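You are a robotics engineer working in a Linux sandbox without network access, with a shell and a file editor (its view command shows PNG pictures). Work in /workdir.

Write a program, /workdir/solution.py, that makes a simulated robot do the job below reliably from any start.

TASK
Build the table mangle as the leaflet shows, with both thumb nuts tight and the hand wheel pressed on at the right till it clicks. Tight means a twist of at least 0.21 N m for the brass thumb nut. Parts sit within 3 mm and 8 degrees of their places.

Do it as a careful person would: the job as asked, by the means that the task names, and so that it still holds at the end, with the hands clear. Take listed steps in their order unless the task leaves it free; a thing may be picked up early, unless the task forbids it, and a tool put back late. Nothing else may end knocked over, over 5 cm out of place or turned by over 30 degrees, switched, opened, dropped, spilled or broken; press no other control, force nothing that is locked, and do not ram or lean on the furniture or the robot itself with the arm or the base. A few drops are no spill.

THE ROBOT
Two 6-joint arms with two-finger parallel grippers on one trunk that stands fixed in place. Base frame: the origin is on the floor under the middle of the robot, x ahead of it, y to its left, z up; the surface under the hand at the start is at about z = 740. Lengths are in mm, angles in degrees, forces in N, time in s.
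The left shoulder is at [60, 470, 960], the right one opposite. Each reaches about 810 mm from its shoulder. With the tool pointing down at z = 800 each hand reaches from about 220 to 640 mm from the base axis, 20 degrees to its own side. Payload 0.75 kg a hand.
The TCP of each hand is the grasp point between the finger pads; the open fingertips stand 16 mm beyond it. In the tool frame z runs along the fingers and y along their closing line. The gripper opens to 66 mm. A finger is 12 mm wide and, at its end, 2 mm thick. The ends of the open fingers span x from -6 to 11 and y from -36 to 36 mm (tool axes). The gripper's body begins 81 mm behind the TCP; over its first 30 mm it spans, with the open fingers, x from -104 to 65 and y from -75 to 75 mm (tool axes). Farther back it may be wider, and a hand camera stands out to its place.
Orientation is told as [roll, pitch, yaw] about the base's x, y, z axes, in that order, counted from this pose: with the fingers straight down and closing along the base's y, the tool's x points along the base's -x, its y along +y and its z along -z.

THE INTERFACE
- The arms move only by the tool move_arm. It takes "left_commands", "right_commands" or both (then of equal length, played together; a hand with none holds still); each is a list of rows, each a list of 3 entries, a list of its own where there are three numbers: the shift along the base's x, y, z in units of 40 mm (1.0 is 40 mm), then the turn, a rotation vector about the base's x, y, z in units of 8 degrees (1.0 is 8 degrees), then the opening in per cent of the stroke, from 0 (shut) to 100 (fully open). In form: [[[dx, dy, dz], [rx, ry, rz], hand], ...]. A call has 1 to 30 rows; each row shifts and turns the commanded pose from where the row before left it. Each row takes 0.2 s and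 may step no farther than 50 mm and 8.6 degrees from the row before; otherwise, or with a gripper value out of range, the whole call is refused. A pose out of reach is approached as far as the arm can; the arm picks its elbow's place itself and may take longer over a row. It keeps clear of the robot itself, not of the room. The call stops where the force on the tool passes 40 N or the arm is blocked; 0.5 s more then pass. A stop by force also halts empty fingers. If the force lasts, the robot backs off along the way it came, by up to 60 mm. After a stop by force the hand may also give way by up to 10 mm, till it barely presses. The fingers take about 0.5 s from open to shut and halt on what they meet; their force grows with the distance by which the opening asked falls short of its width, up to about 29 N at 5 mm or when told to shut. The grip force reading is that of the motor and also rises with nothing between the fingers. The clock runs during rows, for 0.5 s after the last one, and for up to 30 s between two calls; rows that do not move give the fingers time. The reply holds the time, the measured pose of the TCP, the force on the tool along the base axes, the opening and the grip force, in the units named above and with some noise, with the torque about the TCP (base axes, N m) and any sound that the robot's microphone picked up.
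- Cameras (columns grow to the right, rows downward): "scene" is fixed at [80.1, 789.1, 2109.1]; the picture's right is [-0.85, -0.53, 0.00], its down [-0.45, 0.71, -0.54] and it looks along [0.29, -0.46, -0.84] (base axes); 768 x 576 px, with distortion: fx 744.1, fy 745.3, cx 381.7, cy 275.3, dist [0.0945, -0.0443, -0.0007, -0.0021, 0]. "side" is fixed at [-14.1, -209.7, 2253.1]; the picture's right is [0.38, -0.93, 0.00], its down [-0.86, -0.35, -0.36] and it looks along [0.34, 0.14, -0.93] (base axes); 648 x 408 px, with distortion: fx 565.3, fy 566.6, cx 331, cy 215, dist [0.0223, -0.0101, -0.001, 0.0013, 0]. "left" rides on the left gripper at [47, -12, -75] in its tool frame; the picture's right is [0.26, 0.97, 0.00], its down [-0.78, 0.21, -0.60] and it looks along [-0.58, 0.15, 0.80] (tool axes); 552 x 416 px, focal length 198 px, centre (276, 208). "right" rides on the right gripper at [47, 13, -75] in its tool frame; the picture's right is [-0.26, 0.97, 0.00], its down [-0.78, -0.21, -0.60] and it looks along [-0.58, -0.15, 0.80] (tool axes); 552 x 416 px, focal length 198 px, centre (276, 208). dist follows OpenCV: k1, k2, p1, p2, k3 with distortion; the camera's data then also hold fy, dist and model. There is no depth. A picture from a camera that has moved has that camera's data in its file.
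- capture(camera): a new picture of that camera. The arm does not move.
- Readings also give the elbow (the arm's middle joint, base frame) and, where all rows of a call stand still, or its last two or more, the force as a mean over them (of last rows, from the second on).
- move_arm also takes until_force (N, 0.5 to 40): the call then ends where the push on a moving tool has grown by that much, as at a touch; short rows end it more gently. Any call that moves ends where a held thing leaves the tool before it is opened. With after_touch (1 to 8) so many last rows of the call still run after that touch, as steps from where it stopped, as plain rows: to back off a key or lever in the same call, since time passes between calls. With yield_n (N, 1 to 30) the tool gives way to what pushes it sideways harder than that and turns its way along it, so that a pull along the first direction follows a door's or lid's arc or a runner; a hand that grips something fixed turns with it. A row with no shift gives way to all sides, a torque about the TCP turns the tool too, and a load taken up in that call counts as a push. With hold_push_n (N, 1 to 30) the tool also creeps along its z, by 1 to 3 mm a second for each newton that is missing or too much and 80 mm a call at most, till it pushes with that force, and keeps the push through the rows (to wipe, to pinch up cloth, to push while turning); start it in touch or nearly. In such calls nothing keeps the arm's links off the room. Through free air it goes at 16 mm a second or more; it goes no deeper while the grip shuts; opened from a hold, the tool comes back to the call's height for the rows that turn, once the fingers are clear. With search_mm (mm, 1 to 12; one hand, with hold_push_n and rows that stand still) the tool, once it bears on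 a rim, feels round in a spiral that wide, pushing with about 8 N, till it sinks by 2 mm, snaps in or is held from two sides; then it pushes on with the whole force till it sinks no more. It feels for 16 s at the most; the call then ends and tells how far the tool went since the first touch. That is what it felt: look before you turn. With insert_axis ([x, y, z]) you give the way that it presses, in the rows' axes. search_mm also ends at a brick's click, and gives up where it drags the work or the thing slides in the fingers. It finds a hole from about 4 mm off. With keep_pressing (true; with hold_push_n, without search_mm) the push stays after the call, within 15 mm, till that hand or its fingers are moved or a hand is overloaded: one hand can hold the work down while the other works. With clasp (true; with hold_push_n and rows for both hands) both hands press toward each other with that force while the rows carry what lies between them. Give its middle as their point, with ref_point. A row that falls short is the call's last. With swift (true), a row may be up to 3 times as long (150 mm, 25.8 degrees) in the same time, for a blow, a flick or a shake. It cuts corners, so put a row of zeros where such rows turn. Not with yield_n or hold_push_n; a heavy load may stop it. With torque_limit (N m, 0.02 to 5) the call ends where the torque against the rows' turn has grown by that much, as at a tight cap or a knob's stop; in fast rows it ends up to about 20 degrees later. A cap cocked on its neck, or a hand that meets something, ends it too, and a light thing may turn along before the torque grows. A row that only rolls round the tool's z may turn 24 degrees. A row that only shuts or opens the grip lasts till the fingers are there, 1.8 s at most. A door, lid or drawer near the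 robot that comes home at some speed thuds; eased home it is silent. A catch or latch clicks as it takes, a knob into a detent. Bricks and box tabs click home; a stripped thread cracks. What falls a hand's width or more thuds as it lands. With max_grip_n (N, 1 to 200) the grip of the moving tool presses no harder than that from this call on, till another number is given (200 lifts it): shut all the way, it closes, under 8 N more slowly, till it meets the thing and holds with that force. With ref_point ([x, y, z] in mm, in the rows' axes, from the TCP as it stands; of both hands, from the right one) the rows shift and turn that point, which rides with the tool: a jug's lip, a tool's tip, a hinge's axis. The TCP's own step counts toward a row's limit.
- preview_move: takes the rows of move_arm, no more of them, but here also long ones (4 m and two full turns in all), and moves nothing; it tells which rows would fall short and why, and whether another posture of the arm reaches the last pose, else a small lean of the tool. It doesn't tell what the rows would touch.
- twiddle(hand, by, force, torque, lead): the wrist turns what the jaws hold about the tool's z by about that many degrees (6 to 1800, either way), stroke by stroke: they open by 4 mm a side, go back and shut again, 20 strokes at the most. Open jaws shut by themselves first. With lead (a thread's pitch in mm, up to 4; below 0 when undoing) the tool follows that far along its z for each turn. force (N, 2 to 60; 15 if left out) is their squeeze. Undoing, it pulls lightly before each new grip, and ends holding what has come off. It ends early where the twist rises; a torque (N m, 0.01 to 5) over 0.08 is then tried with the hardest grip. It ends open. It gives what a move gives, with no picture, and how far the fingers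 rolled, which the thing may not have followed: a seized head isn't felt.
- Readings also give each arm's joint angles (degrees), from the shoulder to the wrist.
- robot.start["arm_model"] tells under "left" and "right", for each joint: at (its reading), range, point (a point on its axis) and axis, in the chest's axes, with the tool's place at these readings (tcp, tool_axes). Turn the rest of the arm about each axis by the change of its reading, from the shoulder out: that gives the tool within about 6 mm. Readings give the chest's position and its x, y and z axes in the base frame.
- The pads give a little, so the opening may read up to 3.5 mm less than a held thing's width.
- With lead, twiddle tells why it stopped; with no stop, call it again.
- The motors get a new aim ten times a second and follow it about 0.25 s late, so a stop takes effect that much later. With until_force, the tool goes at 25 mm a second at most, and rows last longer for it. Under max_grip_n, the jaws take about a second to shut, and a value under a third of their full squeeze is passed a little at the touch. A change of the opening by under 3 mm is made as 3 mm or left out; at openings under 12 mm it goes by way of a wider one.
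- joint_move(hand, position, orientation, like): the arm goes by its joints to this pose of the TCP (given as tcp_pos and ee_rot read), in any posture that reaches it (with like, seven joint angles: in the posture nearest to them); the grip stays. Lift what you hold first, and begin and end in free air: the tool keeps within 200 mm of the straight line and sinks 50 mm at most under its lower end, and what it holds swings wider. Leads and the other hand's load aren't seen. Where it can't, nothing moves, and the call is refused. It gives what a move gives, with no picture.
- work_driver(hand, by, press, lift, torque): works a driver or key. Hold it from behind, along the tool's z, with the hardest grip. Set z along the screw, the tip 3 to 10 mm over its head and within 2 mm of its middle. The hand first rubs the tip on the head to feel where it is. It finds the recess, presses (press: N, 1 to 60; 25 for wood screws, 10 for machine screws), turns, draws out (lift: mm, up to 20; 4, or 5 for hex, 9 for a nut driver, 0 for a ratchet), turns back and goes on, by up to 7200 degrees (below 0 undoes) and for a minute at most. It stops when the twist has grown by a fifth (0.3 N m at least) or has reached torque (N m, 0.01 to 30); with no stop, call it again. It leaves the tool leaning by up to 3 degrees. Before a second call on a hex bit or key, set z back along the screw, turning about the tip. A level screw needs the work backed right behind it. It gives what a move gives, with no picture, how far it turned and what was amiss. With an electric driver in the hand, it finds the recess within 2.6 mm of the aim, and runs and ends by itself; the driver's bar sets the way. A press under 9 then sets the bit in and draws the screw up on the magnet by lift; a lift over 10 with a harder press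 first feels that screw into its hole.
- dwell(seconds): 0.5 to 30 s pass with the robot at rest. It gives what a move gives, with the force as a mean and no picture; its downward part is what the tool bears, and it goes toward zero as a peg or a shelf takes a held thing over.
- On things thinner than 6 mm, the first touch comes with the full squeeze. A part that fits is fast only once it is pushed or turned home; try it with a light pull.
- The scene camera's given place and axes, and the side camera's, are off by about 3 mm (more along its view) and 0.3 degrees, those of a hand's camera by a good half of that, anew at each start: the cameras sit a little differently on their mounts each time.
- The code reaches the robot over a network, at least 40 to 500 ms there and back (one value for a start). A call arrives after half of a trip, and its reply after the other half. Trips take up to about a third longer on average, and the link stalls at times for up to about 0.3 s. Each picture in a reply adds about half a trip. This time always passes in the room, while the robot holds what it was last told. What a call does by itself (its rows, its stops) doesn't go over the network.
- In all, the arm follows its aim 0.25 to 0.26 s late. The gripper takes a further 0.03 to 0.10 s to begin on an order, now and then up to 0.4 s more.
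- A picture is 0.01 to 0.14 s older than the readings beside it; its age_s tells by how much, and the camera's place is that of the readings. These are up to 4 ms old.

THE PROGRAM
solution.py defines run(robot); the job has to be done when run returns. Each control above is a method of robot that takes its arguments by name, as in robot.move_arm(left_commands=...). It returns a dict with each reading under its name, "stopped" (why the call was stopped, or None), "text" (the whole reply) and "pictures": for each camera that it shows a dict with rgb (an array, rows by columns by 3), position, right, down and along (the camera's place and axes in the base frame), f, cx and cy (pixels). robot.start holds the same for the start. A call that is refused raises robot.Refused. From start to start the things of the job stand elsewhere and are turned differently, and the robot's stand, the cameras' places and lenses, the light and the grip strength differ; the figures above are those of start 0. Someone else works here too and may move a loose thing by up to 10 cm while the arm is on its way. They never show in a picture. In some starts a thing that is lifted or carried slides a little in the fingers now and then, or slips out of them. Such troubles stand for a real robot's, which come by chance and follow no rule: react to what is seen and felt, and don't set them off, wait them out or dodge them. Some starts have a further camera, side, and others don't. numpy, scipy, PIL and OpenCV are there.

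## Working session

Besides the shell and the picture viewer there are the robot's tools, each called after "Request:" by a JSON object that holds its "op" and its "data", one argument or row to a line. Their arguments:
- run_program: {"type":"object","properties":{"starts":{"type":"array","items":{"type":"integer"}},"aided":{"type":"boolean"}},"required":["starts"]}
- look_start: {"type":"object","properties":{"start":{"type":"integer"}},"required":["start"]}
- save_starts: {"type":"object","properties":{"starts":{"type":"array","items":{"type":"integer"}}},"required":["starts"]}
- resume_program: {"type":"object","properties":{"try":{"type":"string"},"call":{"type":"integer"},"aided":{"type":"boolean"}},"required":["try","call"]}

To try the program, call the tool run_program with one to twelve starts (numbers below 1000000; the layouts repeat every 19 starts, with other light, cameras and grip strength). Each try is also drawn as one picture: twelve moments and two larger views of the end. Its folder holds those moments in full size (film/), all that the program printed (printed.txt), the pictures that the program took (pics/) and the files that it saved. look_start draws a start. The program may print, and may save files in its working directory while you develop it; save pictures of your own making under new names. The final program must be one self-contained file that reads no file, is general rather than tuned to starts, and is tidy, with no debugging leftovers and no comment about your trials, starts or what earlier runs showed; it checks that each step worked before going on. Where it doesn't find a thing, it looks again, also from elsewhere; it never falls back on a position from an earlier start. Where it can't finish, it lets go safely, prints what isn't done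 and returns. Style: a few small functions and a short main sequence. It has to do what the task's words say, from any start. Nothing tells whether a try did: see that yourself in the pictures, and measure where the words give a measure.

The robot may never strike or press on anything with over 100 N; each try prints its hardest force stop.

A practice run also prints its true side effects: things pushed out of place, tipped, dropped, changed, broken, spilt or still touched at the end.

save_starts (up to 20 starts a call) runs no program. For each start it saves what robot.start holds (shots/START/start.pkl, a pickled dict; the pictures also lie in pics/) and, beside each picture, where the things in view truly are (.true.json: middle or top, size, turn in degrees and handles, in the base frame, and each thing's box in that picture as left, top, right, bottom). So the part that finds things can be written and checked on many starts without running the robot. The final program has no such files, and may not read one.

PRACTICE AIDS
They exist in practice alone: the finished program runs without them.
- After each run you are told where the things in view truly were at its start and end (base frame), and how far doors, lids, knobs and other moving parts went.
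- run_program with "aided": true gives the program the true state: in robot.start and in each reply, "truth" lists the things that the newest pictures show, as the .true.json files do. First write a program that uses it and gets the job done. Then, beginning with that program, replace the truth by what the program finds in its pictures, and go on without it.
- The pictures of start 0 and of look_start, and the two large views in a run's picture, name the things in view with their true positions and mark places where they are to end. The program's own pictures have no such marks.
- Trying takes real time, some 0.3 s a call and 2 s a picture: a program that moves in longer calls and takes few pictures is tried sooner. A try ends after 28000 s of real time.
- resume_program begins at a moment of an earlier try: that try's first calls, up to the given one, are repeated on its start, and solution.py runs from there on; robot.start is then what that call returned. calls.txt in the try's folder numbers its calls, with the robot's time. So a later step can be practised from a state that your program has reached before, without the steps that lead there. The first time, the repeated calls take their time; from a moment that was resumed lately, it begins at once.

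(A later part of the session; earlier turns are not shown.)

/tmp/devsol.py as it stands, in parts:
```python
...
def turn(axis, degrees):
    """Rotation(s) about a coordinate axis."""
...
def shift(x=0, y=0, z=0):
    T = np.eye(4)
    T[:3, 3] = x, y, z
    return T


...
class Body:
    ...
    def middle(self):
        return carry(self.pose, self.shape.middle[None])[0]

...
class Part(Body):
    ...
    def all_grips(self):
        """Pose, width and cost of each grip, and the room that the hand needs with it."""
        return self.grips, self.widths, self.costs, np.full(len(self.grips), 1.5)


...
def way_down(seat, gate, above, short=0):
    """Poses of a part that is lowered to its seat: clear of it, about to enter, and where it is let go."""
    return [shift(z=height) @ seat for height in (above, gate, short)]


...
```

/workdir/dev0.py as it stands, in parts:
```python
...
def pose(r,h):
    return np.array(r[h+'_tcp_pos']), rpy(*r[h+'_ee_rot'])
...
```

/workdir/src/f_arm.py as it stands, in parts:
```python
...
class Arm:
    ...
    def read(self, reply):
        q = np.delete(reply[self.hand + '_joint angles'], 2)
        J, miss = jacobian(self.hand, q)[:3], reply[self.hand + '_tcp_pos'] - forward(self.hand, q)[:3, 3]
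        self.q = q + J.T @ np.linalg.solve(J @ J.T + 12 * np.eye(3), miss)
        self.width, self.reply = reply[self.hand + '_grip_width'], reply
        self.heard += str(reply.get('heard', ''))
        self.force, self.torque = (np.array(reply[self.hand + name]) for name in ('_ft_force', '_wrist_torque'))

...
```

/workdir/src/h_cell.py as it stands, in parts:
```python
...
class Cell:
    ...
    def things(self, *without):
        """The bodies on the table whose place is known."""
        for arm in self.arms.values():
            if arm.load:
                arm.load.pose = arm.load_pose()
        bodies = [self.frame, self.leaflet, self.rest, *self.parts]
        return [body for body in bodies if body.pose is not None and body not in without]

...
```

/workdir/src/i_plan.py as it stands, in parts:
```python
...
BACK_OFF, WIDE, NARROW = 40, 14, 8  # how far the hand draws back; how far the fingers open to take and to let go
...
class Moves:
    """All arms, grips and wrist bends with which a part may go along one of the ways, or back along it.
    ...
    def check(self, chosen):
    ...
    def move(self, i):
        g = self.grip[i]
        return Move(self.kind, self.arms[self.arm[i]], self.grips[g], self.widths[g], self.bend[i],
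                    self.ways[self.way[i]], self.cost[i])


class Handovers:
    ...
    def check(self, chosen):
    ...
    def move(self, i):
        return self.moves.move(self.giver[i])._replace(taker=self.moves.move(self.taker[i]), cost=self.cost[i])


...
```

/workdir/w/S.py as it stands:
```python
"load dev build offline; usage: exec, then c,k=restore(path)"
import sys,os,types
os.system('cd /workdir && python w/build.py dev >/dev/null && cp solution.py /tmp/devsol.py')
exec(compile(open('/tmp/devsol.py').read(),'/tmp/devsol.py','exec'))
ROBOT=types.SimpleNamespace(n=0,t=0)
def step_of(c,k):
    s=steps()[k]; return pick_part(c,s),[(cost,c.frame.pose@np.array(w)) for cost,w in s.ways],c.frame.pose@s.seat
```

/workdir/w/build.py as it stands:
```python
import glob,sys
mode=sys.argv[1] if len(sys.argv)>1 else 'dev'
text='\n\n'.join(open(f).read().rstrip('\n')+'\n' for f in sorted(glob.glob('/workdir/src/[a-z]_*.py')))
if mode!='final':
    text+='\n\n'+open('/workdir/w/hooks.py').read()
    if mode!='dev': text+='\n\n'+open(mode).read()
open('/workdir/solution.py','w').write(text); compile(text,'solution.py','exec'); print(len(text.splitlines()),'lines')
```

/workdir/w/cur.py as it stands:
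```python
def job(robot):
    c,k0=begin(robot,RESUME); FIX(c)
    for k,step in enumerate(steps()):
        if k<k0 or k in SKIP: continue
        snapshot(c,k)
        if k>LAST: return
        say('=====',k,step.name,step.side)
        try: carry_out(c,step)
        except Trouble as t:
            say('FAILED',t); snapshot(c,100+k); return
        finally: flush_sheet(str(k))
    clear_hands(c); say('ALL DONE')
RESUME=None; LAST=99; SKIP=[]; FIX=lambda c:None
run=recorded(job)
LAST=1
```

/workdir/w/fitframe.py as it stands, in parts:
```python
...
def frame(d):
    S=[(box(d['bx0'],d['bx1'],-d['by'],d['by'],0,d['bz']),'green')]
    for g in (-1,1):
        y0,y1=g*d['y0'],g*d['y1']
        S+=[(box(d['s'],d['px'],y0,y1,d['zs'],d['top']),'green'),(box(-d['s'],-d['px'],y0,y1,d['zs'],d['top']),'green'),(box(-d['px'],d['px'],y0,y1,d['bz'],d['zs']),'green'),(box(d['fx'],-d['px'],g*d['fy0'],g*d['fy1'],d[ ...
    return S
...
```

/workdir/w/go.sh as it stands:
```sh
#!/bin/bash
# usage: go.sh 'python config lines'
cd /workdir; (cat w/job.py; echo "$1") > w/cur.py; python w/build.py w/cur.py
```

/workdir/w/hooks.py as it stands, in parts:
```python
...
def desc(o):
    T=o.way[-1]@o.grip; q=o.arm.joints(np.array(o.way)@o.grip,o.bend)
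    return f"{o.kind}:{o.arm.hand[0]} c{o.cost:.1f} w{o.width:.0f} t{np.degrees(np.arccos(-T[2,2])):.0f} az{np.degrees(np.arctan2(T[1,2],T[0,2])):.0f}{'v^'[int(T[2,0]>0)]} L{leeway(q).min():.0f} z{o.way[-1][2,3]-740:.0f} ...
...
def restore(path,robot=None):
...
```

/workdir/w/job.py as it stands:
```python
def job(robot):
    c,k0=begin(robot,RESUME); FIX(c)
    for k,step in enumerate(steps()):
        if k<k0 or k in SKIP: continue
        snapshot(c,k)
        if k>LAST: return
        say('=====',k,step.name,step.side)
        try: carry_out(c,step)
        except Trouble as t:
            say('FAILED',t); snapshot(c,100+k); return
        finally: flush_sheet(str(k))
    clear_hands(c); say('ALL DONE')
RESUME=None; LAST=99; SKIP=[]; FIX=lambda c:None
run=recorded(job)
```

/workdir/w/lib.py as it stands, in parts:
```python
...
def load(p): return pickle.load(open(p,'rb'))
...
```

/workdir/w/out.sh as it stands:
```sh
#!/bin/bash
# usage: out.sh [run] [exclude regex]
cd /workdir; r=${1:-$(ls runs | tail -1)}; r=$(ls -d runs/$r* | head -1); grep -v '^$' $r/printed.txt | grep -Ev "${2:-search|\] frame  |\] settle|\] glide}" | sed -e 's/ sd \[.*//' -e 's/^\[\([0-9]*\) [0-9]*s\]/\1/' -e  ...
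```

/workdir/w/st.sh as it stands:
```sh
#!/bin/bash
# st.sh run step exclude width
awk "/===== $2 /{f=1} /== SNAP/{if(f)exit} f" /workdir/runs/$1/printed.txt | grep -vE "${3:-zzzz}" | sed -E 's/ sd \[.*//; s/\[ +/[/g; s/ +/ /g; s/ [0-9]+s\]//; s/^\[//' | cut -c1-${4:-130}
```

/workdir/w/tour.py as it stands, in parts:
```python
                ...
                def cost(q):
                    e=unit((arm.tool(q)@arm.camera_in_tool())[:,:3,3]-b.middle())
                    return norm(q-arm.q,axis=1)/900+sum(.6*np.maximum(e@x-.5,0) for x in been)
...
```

```bash
cd /workdir; python w/sum.py 048 | cut -c1-300 | uniq; w/st.sh 048_start62 0 'settle|glide|search' 120 | head -40; w/st.sh 048_start62 1 'settle|glide|search' 120 | head -75
```

```text
048_start62 L5 | 0@93 T P lt27^ s72 | 1@153 T lt60^* 
   !the bearing has shifted in the fingers
   lt43^ T 
   !the bearing was not where it had been
   T L T lt66^* 
   !the bearing has shifted in the fingers
   lt50^ T lt60^*** 
   !the left arm cannot go that way
   lt56^ T lt60^*** 
   !the bearing has shifted in the fingers
   lt40^ T lt66^* 
   !the bearing has shifted in the fingers
   lt52^ T lt60^* 
   !the bearing has shifted in the fingers
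   lt47^ T lt60^** 
   !the left arm cannot go that way
   FAILED the bearing is not in its place 
   !cpu 321 calls 757
93 ===== 0 drip pan 0
93 take:r c1.3 w1 t48 az94v L31 z1
102 loose drip pan right 0.46 165 [-2.8 0.3 -0.8 0.2 -0.1 0.7]
104 loose drip pan right 0.39 153 [0.7 0.4 -0.1 -0.1 -0.1 0.2]
106 width 2.3 1.2 33.5 [-1.1 -0.2 -1.1 -0. -0. 0.3]
107 held drip pan right 0.44 96 [0. 0.3 0.1 0.2 -0.2 -0.4]
109 held drip pan right 0.54 74 [0.1 -0.1 0. -0.1 -0. -0.1]
109 pass:r c1.6 w1 t35 az67v L41 z244 >pass:l c0.5 w1 t25 az-111^ L43 z244
116 held drip pan right 0.53 72 [0. -0. 0.1 -0.5 0.2 -0. ]
122 loose drip pan left 0.43 120 [-1.5 -1.5 0. 0.4 0.8 -0.3]
124 loose drip pan left 0.48 118 [-0.3 -0.6 0.1 -0.3 -0.1 -0.1]
126 width 2.3 1.2 32.5 [-0.4 -0.8 -0.6 -0.1 -0.2 0.3]
127 held drip pan left 0.37 42 [-0. 0.3 0.1 -0.4 -0.1 -0.6]
133 held drip pan left 0.31 23 [0. 0. -0. -0.5 -0. -0. ]
133 put:l c3.6 w1 t27 az-27^ L12 z24
136 held drip pan left 0.32 24 [-0. 0.2 0.1 -0.2 0. 0.3]
136 frame left 0.77 66 [-0.1 0.5 0. -0.1 -0. -0.2]
138 held drip pan left 0.34 25 [-0. 0. 0.1 -0.3 -0.1 0.1]
138 frame left 0.58 31 [0.6 -0. -0.2 0. -0. 0.1]
142 approach [-1.3 0.3 -0.9 0.1 0.4 0.2] [0. 0. 0.]
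143 slide 9.3 8.6 [-0. -0.1 9.3 -0.1 0.1 -0.3] [2.8 -2. -1. ]
144 slide 6.0 6.1 [0.6 1. 6. 0.2 -0.1 -0.3] [3.1 -1.8 0. ]
145 slide 3.8 3.6 [1.2 0.9 3.8 0.1 -0.3 -0.1] [1.8 -1.9 -0.1]
146 slide 0.2 1.1 [0.8 0.3 0.2 -0.1 0.1 0.1] [2.4 -1.2 0.5]
147 held drip pan left 0.34 25 [-0. -0. 0. -0.2 0.1 -0. ]
147 frame left 0.54 15 [-0.1 -0. 0. 0. -0. 0.1]
147 misfit [1.1 0.5]
153 frame left 0.51 56 [0.1 -0.1 0.2 0. -0. -0. ]
153 seat drip pan left 0.72 98 [-0.6 -0. -3.1 -0.6 0.6 -0.2]
153 ===== 1 bearing -1
153 take:l c1.5 w25 t60 az32^ L17 z1
161 loose bearing left 0.79 155 [-0.2 0.8 -0.6 0.1 -0.1 -0.9]
163 loose bearing left 0.73 155 [-0.2 -0.4 -0.2 0. -0.1 -0.1]
166 width 24.4 25.0 32.6 [-0. 1.5 -2.8 0.2 0.4 -0. ]
167 held bearing left 0.77 169 [0.1 -0.1 0. 1.2 0.1 -1.1]
169 held bearing left 0.81 145 [-0. -0. -0. 0. -0. -0.]
169 put:l c6.3 w25 t60 az-4^ L0 z75
176 held bearing left 0.71 127 [-0. 0. 0. 0.1 -0. -0.2]
176 frame left 0.55 239 [0.3 0.4 0.1 0. -0.1 -0. ]
178 held bearing left 0.75 135 [-0.1 0. -0. 0.1 -0. 0. ]
178 frame left 0.56 242 [0.2 0.3 0.2 0.1 -0. -0. ]
182 approach [1.1 -0.4 0.5 -0.1 -0.2 -0.2] [0. 0. 0.]
183 slide 91.1 92.3 [0.2 0. 91.1 0.1 0.1 -0.2] [-3.4 4.3 0.8]
184 slide 89.1 89.8 [0.8 0.7 89.1 0.1 -0. 0. ] [-4.7 5.3 1.6]
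185 slide 88.2 87.3 [0.2 -1.2 88.2 0. -0.2 -0.3] [-4.4 3.9 3.9]
186 slide 88.0 84.8 [0.2 -1.2 88. 0.3 -0.6 -0.3] [-5.5 3.2 5. ]
187 nudge 4.0 [-0.3 0.3 -1.7 0.5 -0.1 -0.1] [-2.9 1.2 8. ]
188 nudge 6.5 [-2.6 -0.1 -8.3 1.1 0.2 -0.2] [-6.1 3.6 10. ]
188 slide 79.6 79.6 [0. 0. 79.6 1.4 -0.3 -0.5] [-10.6 8.4 11.1]
189 slide 78.7 71.6 [-0.2 -0.2 78.7 0.8 -0.5 -0.1] [-12.8 11.2 9.1]
190 nudge 4.0 [-0. 0. -0.1 0. -0. 0. ] [-5.1 3.7 8.8]
191 nudge 6.5 [0.1 0.1 -0.3 -0. -0.6 0.2] [-3.9 1.1 12.1]
192 poke
193 slide 15.6 18.1 [-0.3 0.6 -15.6 -0.1 -0.1 0.2] [5.8 -6.1 -0.9]
194 slide 10.6 12.0 [-0.2 0.4 -10.6 -0.3 -0.3 0.1] [8.8 -9.7 -1.8]
195 slide 8.9 9.5 [-0.1 1. -8.9 -0.1 -0.2 0.3] [-0.3 0.5 0.3]
196 slide 6.4 7.0 [0.2 0.6 -6.4 -0.1 -0.2 0.3] [0.1 0.8 -0.9]
197 slide -2.5 4.5 [-0.3 -1. 2.5 -0.7 -0.4 -0.1] [8.2 -9.2 -1.4]
198 held bearing left 0.63 113 [-1.8 0.1 -1.8 0.8 17. -0.3]
198 frame left 0.56 260 [0.1 0.1 0. -0. 0. -0.1]
the bearing has shifted in the fingers
199 put:l c0.7 w25 t43 az17^ L32 z1
204 REFUSED joint_move it found no way there; nothing moved [50.8 32. 0. 98.2 73.8 -27.2 67.9]
207 held bearing left 0.64 115 [0. -0. 0. 0. 0.1 0.2]
209 lay [0.4 -0.9 -0.6 0.1 -0.3 -0.3]
222 take:l c1.4 w25 t60 az21^ L24 z1
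227 loose bearing left 0.03 5 [-0.3 1. 0.1 0. 0. -1.1]
the bearing was not where it had been
239 take:l c1.0 w25 t48 az8v L25 z1
245 loose bearing left 0.79 195 [-0.4 -0. -0. 0.2 -0. -0.6]
247 loose bearing left 0.70 183 [0.1 -0.2 -0.1 0. 0. -0.3]
249 width 24.4 25.0 32.9 [0.3 0.2 -0.3 -0. -0. 0.1]
250 held bearing left 0.59 107 [0.1 -0.1 0.1 -0. -0. -0.3]
252 held bearing left 0.65 101 [-0. 0. -0. -0.1 0. -0. ]
252 lay:l c0.6 w25 t48 az-60v L22 z1
258 held bearing left 0.50 77 [-0.3 0.2 1.4 0.1 5.2 0.1]
260 lay [0.9 -1.3 -0.5 -0.5 -0.2 -0.3]
263 take:l c1.2 w25 t66 az-60^ L18 z1
275 loose bearing left 0.76 143 [0.3 -1. -1.2 0. -0. -0.1]
277 loose bearing left 0.61 160 [0.1 0.3 -0.2 0. -0. -0.3]
280 width 24.4 25.0 33.0 [0.5 0.8 -0.3 0.2 0. 0.2]
281 held bearing left 0.72 151 [0.1 0. 0.1 0.9 0.1 -0.1]
283 held bearing left 0.74 127 [-0. 0. 0. 0. 0.1 -0. ]
283 put:l c6.8 w25 t66 az-3^ L-1 z75
292 held bearing left 0.66 113 [-0.1 -0. -0.1 -0.1 -0. 0. ]
292 frame left 0.62 278 [0.1 0.3 0.1 -0. -0. 0. ]
294 held bearing left 0.68 116 [-0.1 -0. -0.1 0. 0.1 -0. ]
294 frame left 0.55 239 [-0.1 0.1 0. 0. -0. 0.1]
298 approach [-1.1 -0.6 -0.4 0.2 -0. -0.2] [0. 0. 0.]
299 slide 93.6 91.4 [-0.9 -0.9 93.6 -0. -0. -0.2] [1.3 -3.2 0.1]
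300 slide 88.8 88.9 [-1. -1. 88.8 -0. -0.1 -0.2] [2.4 -4.7 -0.4]
301 slide 87.2 86.4 [-0.3 -0.2 87.2 -0.1 -0.1 0.2] [-0.4 -1.4 0.6]
302 slide 86.7 83.9 [-0.2 -0.4 86.7 0.4 -0.5 -0. ] [0.8 -4.7 6.9]
303 slide 86.7 81.4 [-0.2 -0.4 86.7 0.2 -0.5 0.1] [-3. -1.8 6.8]
304 nudge 4.0 [-0. 0. -0.4 -0. -0.3 0. ] [-4.1 3.4 10. ]
305 nudge 6.5 [-0.6 -0.3 -2.4 0.1 -0.4 -0. ] [-6.2 3.7 10.8]
305 slide 84.5 84.5 [0. 0. 84.5 0.3 -0.9 0.1] [-3.1 -1.1 10.3]
306 slide 79.7 76.5 [-1.3 -0.3 79.7 0.4 -0.5 0.1] [-5.7 2.5 6.8]
307 nudge 4.0 [-0.1 0.1 -0.4 0.1 0. 0.1] [-6.5 4.2 7.9]
308 nudge 6.5 [-0. -0.1 -1.2 -0.3 -0.5 0.2] [-1.6 -0.2 12.4]
309 poke
310 slide 21.9 18.4 [0.2 -0.2 -21.9 0. -0. -0. ] [2.4 -1.6 -2.3]
311 slide 11.8 10.4 [0.8 -0.2 -11.8 -0.1 -0.1 0.2] [4.2 -1.5 -1.8]
312 slide 10.4 7.9 [0.6 -0.5 -10.4 0.1 -0. 0. ] [6.6 -4.7 -1.7]
```

```bash
cd /workdir; cat > /tmp/t5.py <<'E'
exec(open('/workdir/w/F.py').read())
import glob,collections
D=collections.defaultdict(list)
for p in sorted(glob.glob('/workdir/runs/047*/fits.pkl')):
    F=load(p); cur=None
    for f in F:
        if f['kind']=='width': cur=[]
        elif f['kind']=='held' and cur is not None:
            tool=f['view']['first_pose']@inv(f['view']['in_tool']); T=inv(tool)@f['pose']; R=T[:3,:3]
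            if f['name'] in('buffer','thumb nut','hand wheel'): v=np.array([R[1,2],np.nan])
            elif 'roller' in f['name']: v=np.array([R[1,1],np.nan])
            else: k=abs(R[1]).argmax(); a=R[:,k]*np.sign(R[1,k]); v=np.array([a[2],-a[0]])
            if not cur: D[f['name'],f['view']['hand'],'v^'[int(tool[2,0]>0)]].append(cur)
            cur.append(np.degrees(v))
np.set_printoptions(precision=1)
for k in sorted(D):
    M=np.array([np.median(c,0) for c in D[k]]); print(k,'rx',M[:,0],'rz',M[:,1] if M[0,1]==M[0,1] else '')
E
python /tmp/t5.py 2>&1 | grep -v Warn | cut -c1-230
```

```text
('bearing', 'left', '^') rx [ 0.8 -0.2  0.2 -0.4 -0.4 -0.4  0.4  0.2  0.9  1.1] rz [-0.3 -0.3 -0.9 -0.3 -0.1 -0.1 -0.2 -0.2 -0.8 -1.1]
('bearing', 'left', 'v') rx [ 0.1 -1.1 -1.6  0.4 -0.  -0.  -0.4 -0.6 -0.2 -1.3 -0.3] rz [ 0.8 -0.3 -0.4  0.1  0.1  0.1  0.5  0.8  0.6 -0.6 -0.4]
('buffer', 'left', '^') rx [ 1.3  0.5 -0.2 -0.  -0.3 -0.  -0.   0.3] rz 
('buffer', 'right', '^') rx [-0.7 -1. ] rz 
('buffer', 'right', 'v') rx [-1.1 -1.2 -1.1 -0.2  0.1 -0.2  0.2] rz 
('cream roller', 'left', '^') rx [-0.2 -0.2  0.1  0.   0.2  0.2  0.  -0.3 -0.7] rz 
('drip pan', 'left', '^') rx [-5.9 -3.6 -5.2 -3.9] rz [-0.4 -1.4 -1.1 -1.4]
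('drip pan', 'left', 'v') rx [-2.5 -0.1  2.  -1.9 -0.4  0.2  1.7] rz [ 0.2  0.3  0.2 -0.3  0.1  0.3 -0.2]
('drip pan', 'right', '^') rx [-0.8] rz [0.]
('drip pan', 'right', 'v') rx [-0.1  0.  -0.1 -1.1 -0.   0.1  3.  -0.3  0.3  1.4] rz [ 0.1 -0.1  0.3 -0.3  0.3  0.5  0.1  0.3  0.  -0.2]
('feed board', 'left', '^') rx [-0.4  0.1 -0.2  0.9 -0.2 -0.1] rz [ 0.2 -0.4 -0.1  0.5  0.   0. ]
('feed board', 'left', 'v') rx [0.5] rz [0.1]
('feed board', 'right', '^') rx [-0.6  0.4] rz [0.3 0. ]
('feed board', 'right', 'v') rx [ 0.2  1.9 -0.5 -0.2] rz [ 0.6  1.8 -0.1 -0.3]
('grey roller', 'left', '^') rx [-0.2  0.   0.  -0.1 -0.2  0.1 -0.1  0.1 -0.1] rz 
('hand wheel', 'right', '^') rx [0.4 0.2 0.1 0.4 0.  0.2] rz 
('pressure block', 'left', '^') rx [ 0.3 -0.2 -0.3  0.1  0.3 -0.2  0.2 -0.1  0.2 -0.3 -0.1  0.4  0.4] rz [ 0.1 -0.2 -0.7 -1.1 -0.1 -0.2 -0.2 -0.  -0.1 -0.3 -0.8 -1.3 -1.2]
('pressure block', 'left', 'v') rx [ 0.1  0.1 -0.3 -0.2 -0.   0.1 -2.8] rz [-0.2 -0.2 -0.8  0.1 -0.3 -0.   0.5]
('thumb nut', 'left', '^') rx [ 0.6  0.  -0.6  0.9  0.7  0.1] rz 
('thumb nut', 'right', '^') rx [-0.3 -0.2 -0.2  0.1 -1. ] rz 
('thumb nut', 'right', 'v') rx [-0.4 -0.4 -0.3  0.3  0.3 -1.5  1.  -0.3  0.2] rz 
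('top bar', 'left', '^') rx [-1.  -0.7 -0.6] rz [-0.2 -0.4 -0.1]
('top bar', 'left', 'v') rx [-0.6  0.  -3.3 -0.4 -1.2  1.1] rz [ 1.   0.5  6.   0.5  2.  -1.1]
```

```bash
cd /workdir; w/st.sh 048_start62 1 'settle|glide|search|frame|loose' 110 | awk '/put:l c[3-9]/{f=1} /put:l c[0-2]/{f=0} f' | grep -E "put|nudge|poke|held|cannot" | sed -n '14,80p'; python - <<'E'
exec(open('/workdir/w/S.py').read())
c,k=restore('/workdir/runs/048_start62/snap_101.pkl'); a=c.arms['left']; c.things(); print(xyz(c.frame.pose),a.load.middle(),xyz(a.load.pose),a.q)
E
```

```text
305 nudge 6.5 [-0.6 -0.3 -2.4 0.1 -0.4 -0. ] [-6.2 3.7 10.8]
307 nudge 4.0 [-0.1 0.1 -0.4 0.1 0. 0.1] [-6.5 4.2 7.9]
308 nudge 6.5 [-0. -0.1 -1.2 -0.3 -0.5 0.2] [-1.6 -0.2 12.4]
309 poke
316 held bearing left 0.62 106 [-0.8 -0. -1.9 1.1 15.5 -0.7]
346 put:l c7.3 w25 t60 az-3^ L-1 z75
352 held bearing left 0.77 144 [-0. -0. 0. -0. -0. -0.1]
356 held bearing left 0.71 133 [-0. -0. 0. -0.1 -0. -0.1]
366 nudge 4.0 [-0.1 -0.2 -0.1 0.5 -0.1 0. ] [-4.7 5. 5.5]
367 nudge 6.5 [0.1 -0.3 -0.2 0.6 -0.1 0.1] [-5.3 4.8 7.6]
368 poke
371 held bearing left 0.76 143 [-0. -0. 0. -0. 0. -0.]
378 nudge 4.0 [-0.2 -0. -0.2 0. -0.3 0. ] [-3.7 3.8 7.4]
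379 nudge 6.5 [-0.1 -0.2 -0.5 -0.2 -0.7 0.2] [-5.2 2.7 11. ]
380 poke
384 held bearing left 0.70 130 [0. -0. 0. 0.1 0.1 -0. ]
393 nudge 4.0 [-0. -0.1 -0.2 0.5 -0.1 -0. ] [-8. 7.2 6.1]
394 nudge 6.5 [-0.1 -0.2 -0.8 0.9 -0.1 -0.1] [-6.7 4.5 9. ]
395 poke
402 held bearing left 0.78 146 [-0.3 0.1 -0.3 0. 4.1 -0. ]
the left arm cannot go that way
433 put:l c7.6 w25 t60 az-3^ L-1 z75
441 held bearing left 0.74 121 [-0. 0. 0. 0.1 -0. -0.1]
445 held bearing left 0.75 122 [0. 0. 0. -0. -0. 0.]
456 nudge 4.0 [0. -0.2 0. 0.5 0.1 -0. ] [-8.2 6.1 6.5]
457 nudge 6.5 [-0.2 -0.4 -0.4 1.1 0. -0.2] [-5.6 4.8 9. ]
458 poke
465 held bearing left 0.79 129 [0. 0. -0. 0.1 0.2 0. ]
476 nudge 4.0 [0. 0. 0.1 0.1 -0.2 0. ] [-6.4 4.9 6.2]
477 nudge 6.5 [-0.5 -0.2 -1.5 0.8 -0.6 -0.2] [-3.8 0.9 11.2]
478 poke
483 held bearing left 0.77 125 [-0.3 0. -0.2 0.4 3.3 0.1]
495 nudge 4.0 [-0.4 -0. -0.1 0.4 0. -0.2] [-4.9 4.7 6.2]
496 nudge 6.5 [-1.4 -0.2 -2.8 1. 0. -0.4] [-3.8 2.7 7.6]
498 nudge 4.0 [-0.6 -0.1 -1.6 0.5 -0.5 -0.1] [-4.7 2.8 8.8]
499 nudge 6.5 [-1.8 0.2 -5.5 0.9 -0.2 -0.1] [-4.4 5.2 6.7]
501 nudge 4.0 [-0.1 0. -0.4 -0. -0.4 0.2] [-6.2 4.3 9.3]
502 nudge 6.5 [-0.3 0.2 -0.5 -0.1 -0.7 0.3] [-1.6 2.4 8.5]
503 poke
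511 held bearing left 0.65 106 [-1.3 0.1 -1.9 0.6 16.4 -0.5]
556 put:l c8.4 w25 t66 az-1^ L0 z100
562 held bearing left 0.76 121 [-0.1 0. 0. 0.2 -0.1 -0. ]
564 held bearing left 0.78 125 [-0. 0.1 0. 0. -0. 0.1]
572 nudge 4.0 [-1. -0.8 -3.1 0.8 -0.1 -0.4] [-2.5 0.5 8.3]
575 nudge 4.0 [-0.7 0.1 -1.9 0.9 -0.4 -0.2] [-2.5 0.3 9.6]
576 nudge 6.5 [-1.8 0.2 -5.7 0.9 -0.2 -0.1] [-3.5 1.2 10.7]
578 nudge 4.0 [-0.2 0.1 -0.3 -0. -0.5 0.1] [0.8 -1.6 10.2]
579 nudge 6.5 [-0. 0.1 -0.5 -0.1 -0.8 0. ] [0.3 -2.9 13.6]
580 poke
590 held bearing left 0.64 103 [-0.9 0.1 -1. 1.8 13.9 -0.9]
636 put:l c7.2 w25 t60 az-3^ L-1 z75
642 held bearing left 0.69 127 [-0.1 0.1 0.4 -0.7 -3.4 0.6]
645 held bearing left 0.66 121 [0. -0. 0. -0. -0.1 0.1]
656 nudge 4.0 [-0.2 -0.3 -1. 0.7 0. -0.2] [-7.8 5.8 8.9]
657 nudge 6.5 [-1.6 -0.7 -5.1 1.3 0.2 -0.3] [-6. 3.5 8.7]
659 nudge 4.0 [-0.3 0.1 -0.2 0.1 -0.2 0.2] [-8.7 8.2 10.5]
660 nudge 6.5 [-0. 0.1 -0.4 0.2 -0.4 0.2] [-4.9 3.5 12.9]
661 poke
669 held bearing left 0.66 121 [-1.2 0.1 -1.5 1.1 16.4 -0.8]
704 put:l c9.0 w25 t60 az-1^ L-1 z100
711 held bearing left 0.70 107 [-0. 0. 0. 0.1 -0. -0.1]
713 held bearing left 0.65 99 [0. -0. 0. -0. 0.1 0.1]
724 nudge 4.0 [-0.2 0. 0.1 0.1 0.1 -0. ] [-4.5 2.8 4.6]
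725 nudge 6.5 [-0.3 -0. -0.4 0.4 -0.1 0. ] [-3.2 0.2 9.9]
726 poke
732 held bearing left 0.71 108 [-0.3 0.1 -0.2 1.2 2.1 -0.2]
743 nudge 4.0 [-1. -0.1 -2.7 0.4 -0.1 -0.2] [-2.2 -1.3 7.5]
[641.3 102.  740.6   0.    0.    0.3] [640.8   5.9 934.8] [642.3   5.7 921.5  -0.9  -6.7   0.1] [  48.1   64.6   23.1  -44.    54.5 -119.9]
```

View /workdir/runs/048_start62/sheet_1.jpg

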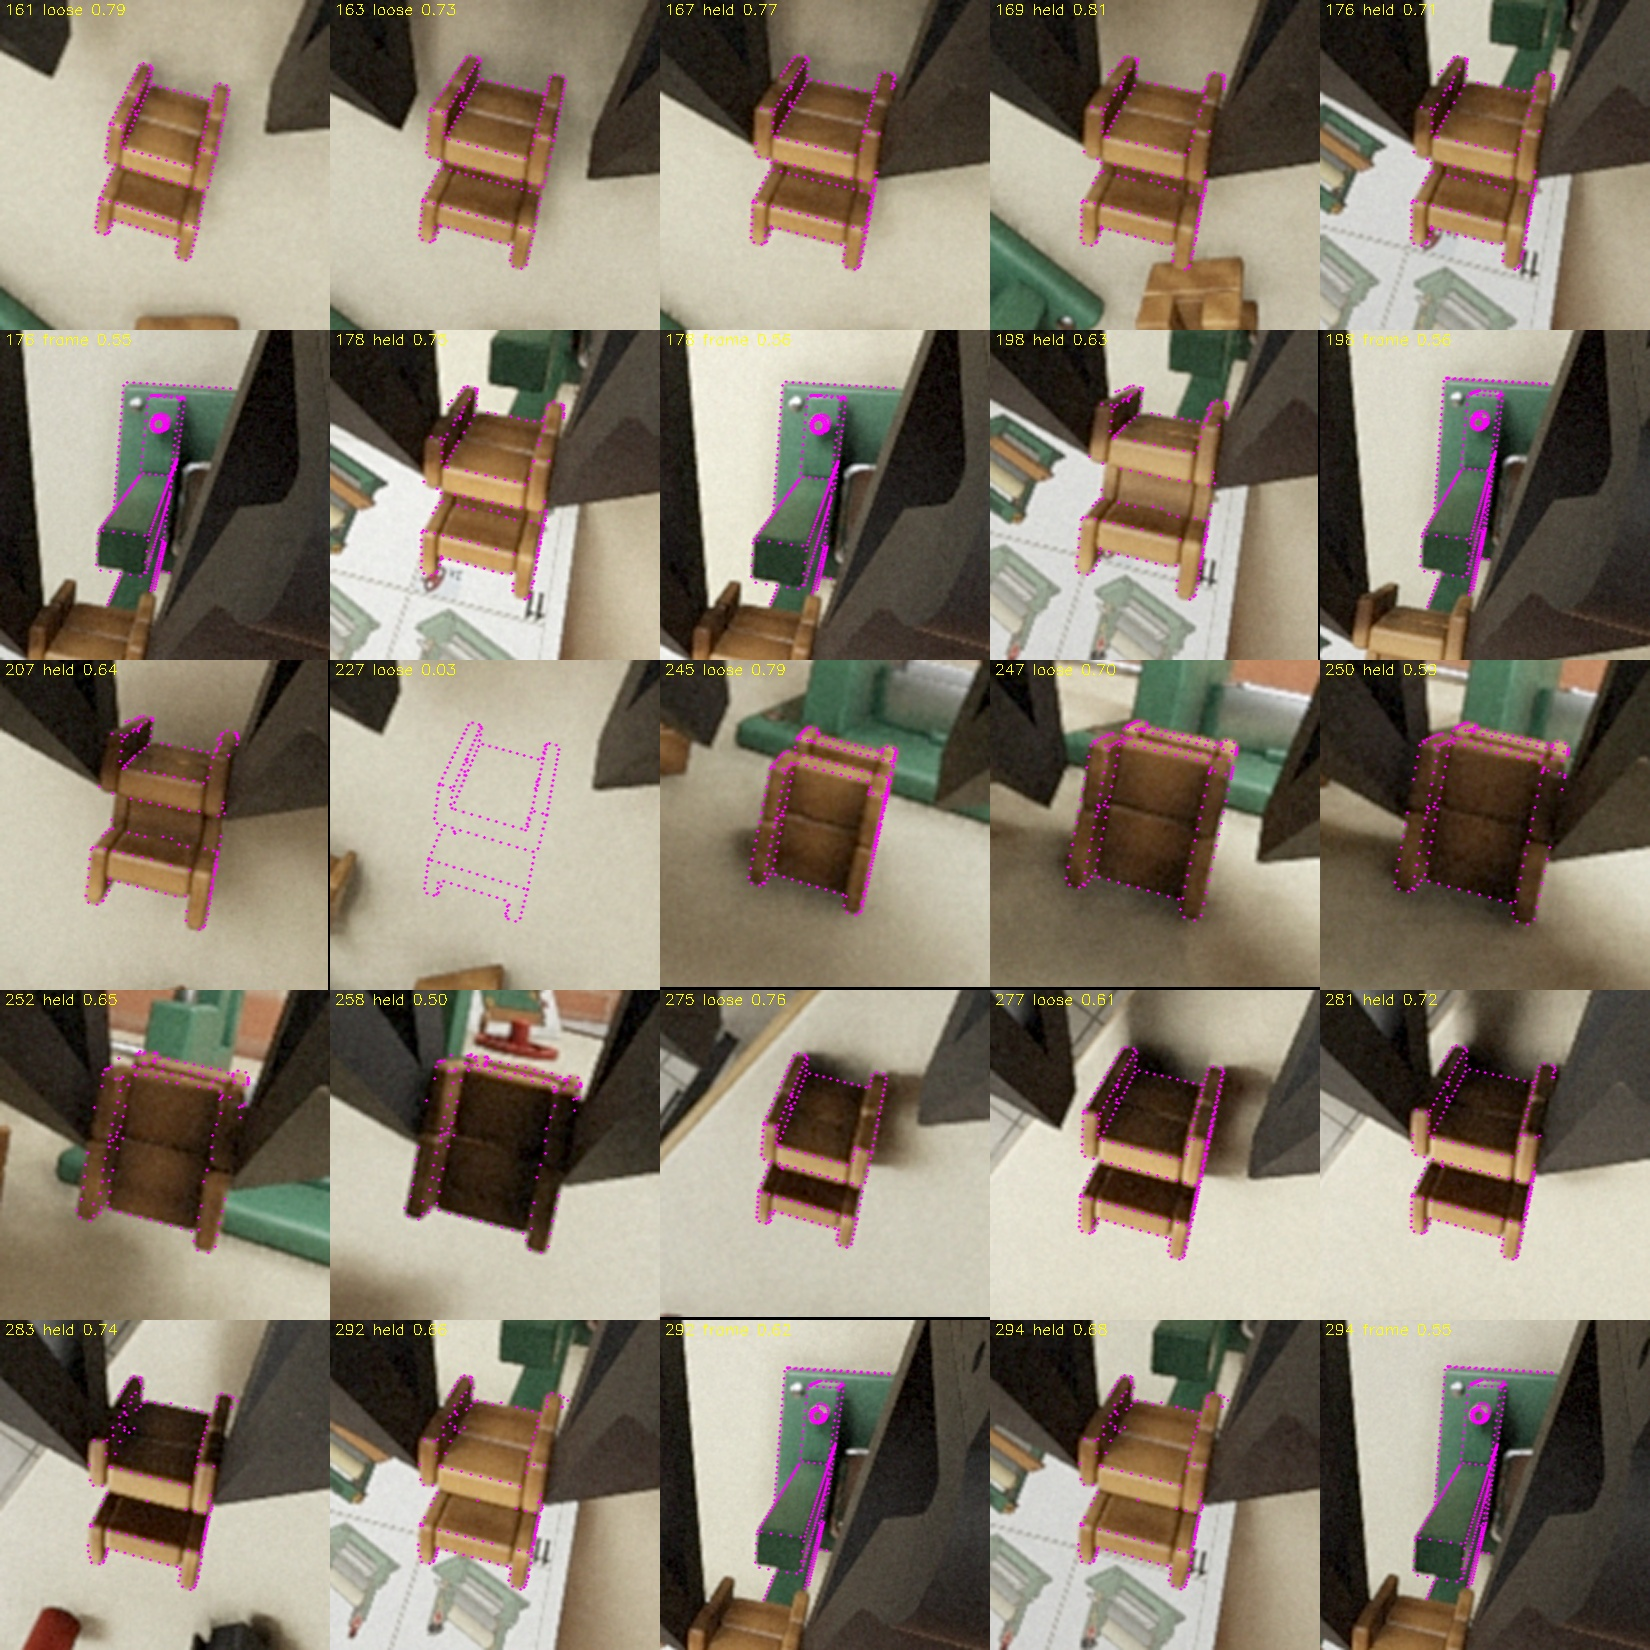

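```bash
cd /workdir; w/go.sh "RESUME='/workdir/runs/048_start62/snap_1.pkl'; LAST=1
def nudge(cell,arm,axis,hardest):
    part,other=arm.load,cell.other(arm); cell.things(); ims=[]; V=[]
    say('stuck',xyz(inv(cell.frame.pose)@part.pose),arm.force)
    for az,el in ((90,5),(70,10),(110,25),(45,15),(95,-10)):
        def cost(q):
            d=unit(part.middle()-(other.tool(q)@other.camera_in_tool())[:,:3,3]); a,e=np.radians([az,el])
            return 3*norm(d-[np.cos(a)*np.cos(e),np.sin(a)*np.cos(e),-np.sin(e)],axis=1)
        v=cell.go_look(other,carry(shift(z=-12)@part.pose,part.shape.skin(6)),(95,125),cost,12,count=20000,flattest=-15,steepest=30)
        f=cell.register(v); say('reg',f.score,f.step,carry(inv(cell.frame.pose),v.eye()[None]))
        f=Fit(part,[v],cell.screens(other,part),OFFERED,shift(*part.middle())); say('part',f.score,f.step,[t for t in ROBOT.truth or [] if 'bearing' in t['name']])
        u=v.pixels(part.middle()[None]-[0,0,12])[0].astype(int); roi=(*(u-55),*(u+55))
        ims+=[draw(v,[part,cell.frame],cell.things(),size=520,roi=roi,dots=d) for d in (0,1)]
    tile(ims,'side.jpg',4); raise KeyError
"
```

```text
2154 lines
```

Request:
{"op": "resume_program", "data": {
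  "try": "048_start62",
  "call": 153,
  "aided": true
}}

```text
start 62: the program ran to its end; ended at 1165 s after 554 calls; force stops 0; side effects: mangle bearing1 is still touched; picture: runs/049_start62/film.png
truly, at the start (base frame, mm): drip pan middle [433.0, -281.0, 752.0], turned -87.0 degrees; wooden bearing middle [531.0, 242.0, 753.0], turned -123.0 degrees; pressure block middle [485.0, 90.0, 754.0], turned -110.0 degrees; rubber buffer middle [511.0, 14.0, 752.0], turned -110.0 degrees; wooden bearing middle [469.0, 179.0, 753.0], turned -59.0 degrees; pressure block middle [433.0, -43.0, 754.0], turned -124.0 degrees; rubber buffer middle [425.0, 28.0, 752.0], turned -103.0 degrees; grey roller middle [706.0, 375.0, 768.0], turned -172.0 degrees; cream roller middle [620.0, 378.0, 768.0], turned 8.0 degrees; top bar middle [526.0, 425.0, 753.0], turned -85.0 degrees; feed board middle [420.0, 422.0, 746.0], turned -92.0 degrees; brass thumb nut middle [555.0, -201.0, 748.0], turned -106.0 degrees; brass thumb nut middle [588.0, -280.0, 748.0], turned -86.0 degrees; hand wheel middle [665.0, -178.0, 757.0], turned -66.0 degrees
truly, at the end (base frame, mm): drip pan middle [639.0, 102.0, 764.0], turned -90.0 degrees; wooden bearing middle [531.0, 242.0, 753.0], turned -123.0 degrees; pressure block middle [485.0, 90.0, 754.0], turned -110.0 degrees; rubber buffer middle [511.0, 14.0, 752.0], turned -110.0 degrees; wooden bearing middle [640.0, 5.0, 916.0], turned -93.0 degrees; pressure block middle [433.0, -43.0, 754.0], turned -124.0 degrees; rubber buffer middle [425.0, 28.0, 752.0], turned -103.0 degrees; grey roller middle [706.0, 375.0, 768.0], turned -172.0 degrees; cream roller middle [620.0, 378.0, 768.0], turned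 8.0 degrees; top bar middle [526.0, 425.0, 753.0], turned -85.0 degrees; feed board middle [420.0, 422.0, 746.0], turned -92.0 degrees; brass thumb nut middle [555.0, -201.0, 748.0], turned -106.0 degrees; brass thumb nut middle [588.0, -280.0, 748.0], turned -86.0 degrees; hand wheel middle [665.0, -178.0, 757.0], turned -66.0 degrees; mangle leaflet middle [847.0, -181.0, 873.0], turned -92.0 degrees; roller rest middle [662.0, 384.0, 748.0], turned -82.0 degrees
```

```bash
cd /workdir; w/out.sh 049 | grep -E -A30 "stuck" | cut -c1-420 | head -30; ls runs/049_start62
```

```text
189 stuck [ -0.1 -95.4 161.7 -0.1 -0.3 -2.3] [-9.3 8.9 3.8]
no place for the right camera to look from
190 put:l c1.2 w25 t60 az61^ L13 z1
196 held bearing left 0.81 126 [-0.3 -0.1 0.1 0.3 3.1 -0.3]
198 lay [-0.1 -0.2 -1.2 0.2 -0.3 0. ]
234 take:l c1.0 w25 t0 az45v L25 z1
239 loose bearing left 0.72 168 [-0.1 0.5 -1. 0. -0.1 -0.2]
243 loose bearing left 0.71 152 [ 0.2 0.3 0. 0. -0. 0.1]
244 width 24.4 25.0 33.2 [ 0.8 -0.4 -1.1 0.1 0. 0.3]
245 held bearing left 0.73 152 [ 0.4 0.2 0.2 0.4 -0.1 -1. ]
247 held bearing left 0.70 123 [-0. 0. 0. -0.1 -0. -0. ]
247 lay:l c0.5 w25 t0 az178^ L31 z1
249 held bearing left 0.64 112 [ 0. 0. -0. -0.1 0.1 0. ]
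251 lay [ 0.5 -0.6 -0.9 -0.2 -0.1 0.1]
254 take:l c1.3 w25 t66 az60^ L13 z1
270 loose bearing left 0.78 145 [ 1.1 -0.3 -0.7 0.1 -0.2 -0.3]
272 loose bearing left 0.74 144 [ 0.4 -0.1 0. 0. -0.1 0. ]
274 width 24.4 25.0 33.4 [ 0.1 -1.1 -0.1 -0.3 -0. 0.1]
284 held bearing left 0.69 120 [ 0.1 -0.8 0.1 -0.9 0.1 0.4]
286 held bearing left 0.78 110 [-0. -0.1 0. 0. 0. 0. ]
286 put:l c8.5 w25 t66 az-1^ L0 z100
292 held bearing left 0.70 98 [-0.1 0. -0. 0.2 -0.1 -0. ]
294 held bearing left 0.71 100 [-0. 0. -0. 0.1 0. -0. ]
298 approach [ 0.3 0.9 0. -0.2 0.1 0.1] [0. 0. 0.]
299 slide 68.5 66.8 [ 0.9 0.2 68.5 -0.3 -0.4 -0.1] [-5.3 4.2 1.6]
300 slide 68.9 64.3 [ 0.4 -0.6 68.9 -0.5 -0.5 -0.1] [-4.8 7.1 2.1]
301 slide 63.7 61.8 [-0. -0.3 63.7 -0.2 -0.2 -0.1] [-8.1 8.9 2.2]
302 slide 63.1 59.3 [-0. -0.6 63.1 -0.1 -0.2 -0.1] [-9.1 9.7 3.3]
303 slide 62.8 56.8 [ 0.1 -0.9 62.8 -0.2 -0.3 0.1] [-13.9 13.4 4.7]
303 stuck [ 0.1 -95.9 162.3 -0.2 -0.4 -2.4] [-8.7 7.8 3.1]
calls.txt
film
film.png
fits.pkl
log.pkl
pics
printed.txt
sheet_1.jpg
sheet_1b.jpg
sheet_1bb.jpg
sheet_1bbb.jpg
snap_1.pkl
snap_101.pkl
solution.py
```

```bash
cd /workdir; grep stuck runs/049_start62/printed.txt; cat > /tmp/t6.py <<'E'
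exec(open('/workdir/w/S.py').read())
import time
c,k=restore(f'/workdir/runs/048_start62/snap_1.pkl')
for name,floor,shorts in (('bearing',49.5,(0,25,50,75)),('pressure block',122,(0,20))):
  p=[p for p in c.parts if p.name==name][0]; g=p.all_grips()
  for yaw in (0,-1):
    for short in shorts:
        w=[(0,c.frame.pose@np.array(way_down(shift(0,-95,floor)@turn(Z,yaw),168.8-floor,186-floor,short))@T) for T in p.turns]
        m=Moves('put',c,p,g,w,NARROW); m.check(np.arange(len(m.cost))); ok=np.flatnonzero(m.cost<np.inf)
        print(name,yaw,short,len(m.cost),len(ok),' | '.join(desc(m.move(i))[4:-4]+f" {m.grips[m.grip[i]][[0,2],3].round()}" for i in ok[np.argsort(m.cost[ok])][:40:8]))
E
python /tmp/t6.py | sed 's/ w25//g'
```

```text
[189 301s] stuck [ -0.1 -95.4 161.7  -0.1  -0.3  -2.3] [-9.3  8.9  3.8]
[303 499s] stuck [  0.1 -95.9 162.3  -0.2  -0.4  -2.4] [-8.7  7.8  3.1]
[359 582s] stuck [  0.1 -95.9 160.6   0.3  -0.6  -2.6] [-5.8  5.8  4.4]
[428 682s] stuck [ -0.2 -96.  162.1   0.1  -0.4  -2.5] [-1.6 -1.   5. ]
[492 800s] stuck [  0.2 -95.5 161.3  -0.2  -0.7  -2.5] [-2.4  0.6  5.5]
[577 966s] stuck [ -0.7 -95.3 141.1  -0.3  -0.1  -2.3] [-8.9  7.   4.4]
[632 1045s] stuck [  0.5 -95.3 162.1   0.   -0.3  -2.4] [-7.8  6.2  4.6]
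[707 1164s] stuck [ -0.5 -95.3 161.3   0.4  -0.4  -2.6] [-7.1  5.8  5.9]
bearing 0 0 0 0 
bearing 0 25 0 0 
bearing 0 50 4 4 l c5.3 t66 az0^ L-1  [-22.  20.]
bearing 0 75 40 38 l c3.3 t66 az0^ L1  [-22.  20.] | l c3.7 t72 az0^ L-0  [-18.  18.] | l c3.9 t66 az0v L1  [-20.  26.] | l c4.5 t78 az0v L-1  [-16.  23.] | l c5.0 t78 az0^ L-1  [-19.  12.]
bearing -1 0 0 0 
bearing -1 25 0 0 
bearing -1 50 12 10 l c3.8 t66 az-1^ L-0  [-22.  20.] | l c5.7 t78 az-1v L-1  [-21.  24.]
bearing -1 75 58 52 l c3.0 t66 az-1^ L2  [-22.  20.] | l c3.1 t72 az-1^ L1  [-18.  18.] | l c3.5 t72 az-1v L1  [-18.  19.] | l c3.6 t72 az-1^ L-1  [-15.  12.] | l c3.7 t66 az-1v L0  [-15.  24.]
pressure block 0 0 10 10 l c4.0 t72 az0^ L-1  [-19.  13.] | l c5.2 t78 az0v L-1  [-18.  18.]
pressure block 0 20 30 30 l c3.0 t72 az0^ L2  [-19.  13.] | l c3.4 t72 az0v L2  [-18.  18.] | l c3.9 t78 az0v L-0  [-13.  16.] | l c4.7 t72 az0^ L-1  [10. 13.]
pressure block -1 0 20 18 l c3.2 t66 az-1^ L1  [-19.  14.] | l c4.0 t72 az-1^ L-1  [-15.  11.] | l c4.3 t66 az-1^ L-1  [-15.  12.]
pressure block -1 20 54 52 l c2.8 t66 az-1^ L2  [-19.  14.] | l c3.1 t78 az-1^ L2  [-19.  12.] | l c3.2 t78 az-1v L2  [-18.  18.] | l c3.3 t66 az-1v L2  [-17.  19.] | l c3.7 t72 az-1v L0  [-9. 18.]
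```

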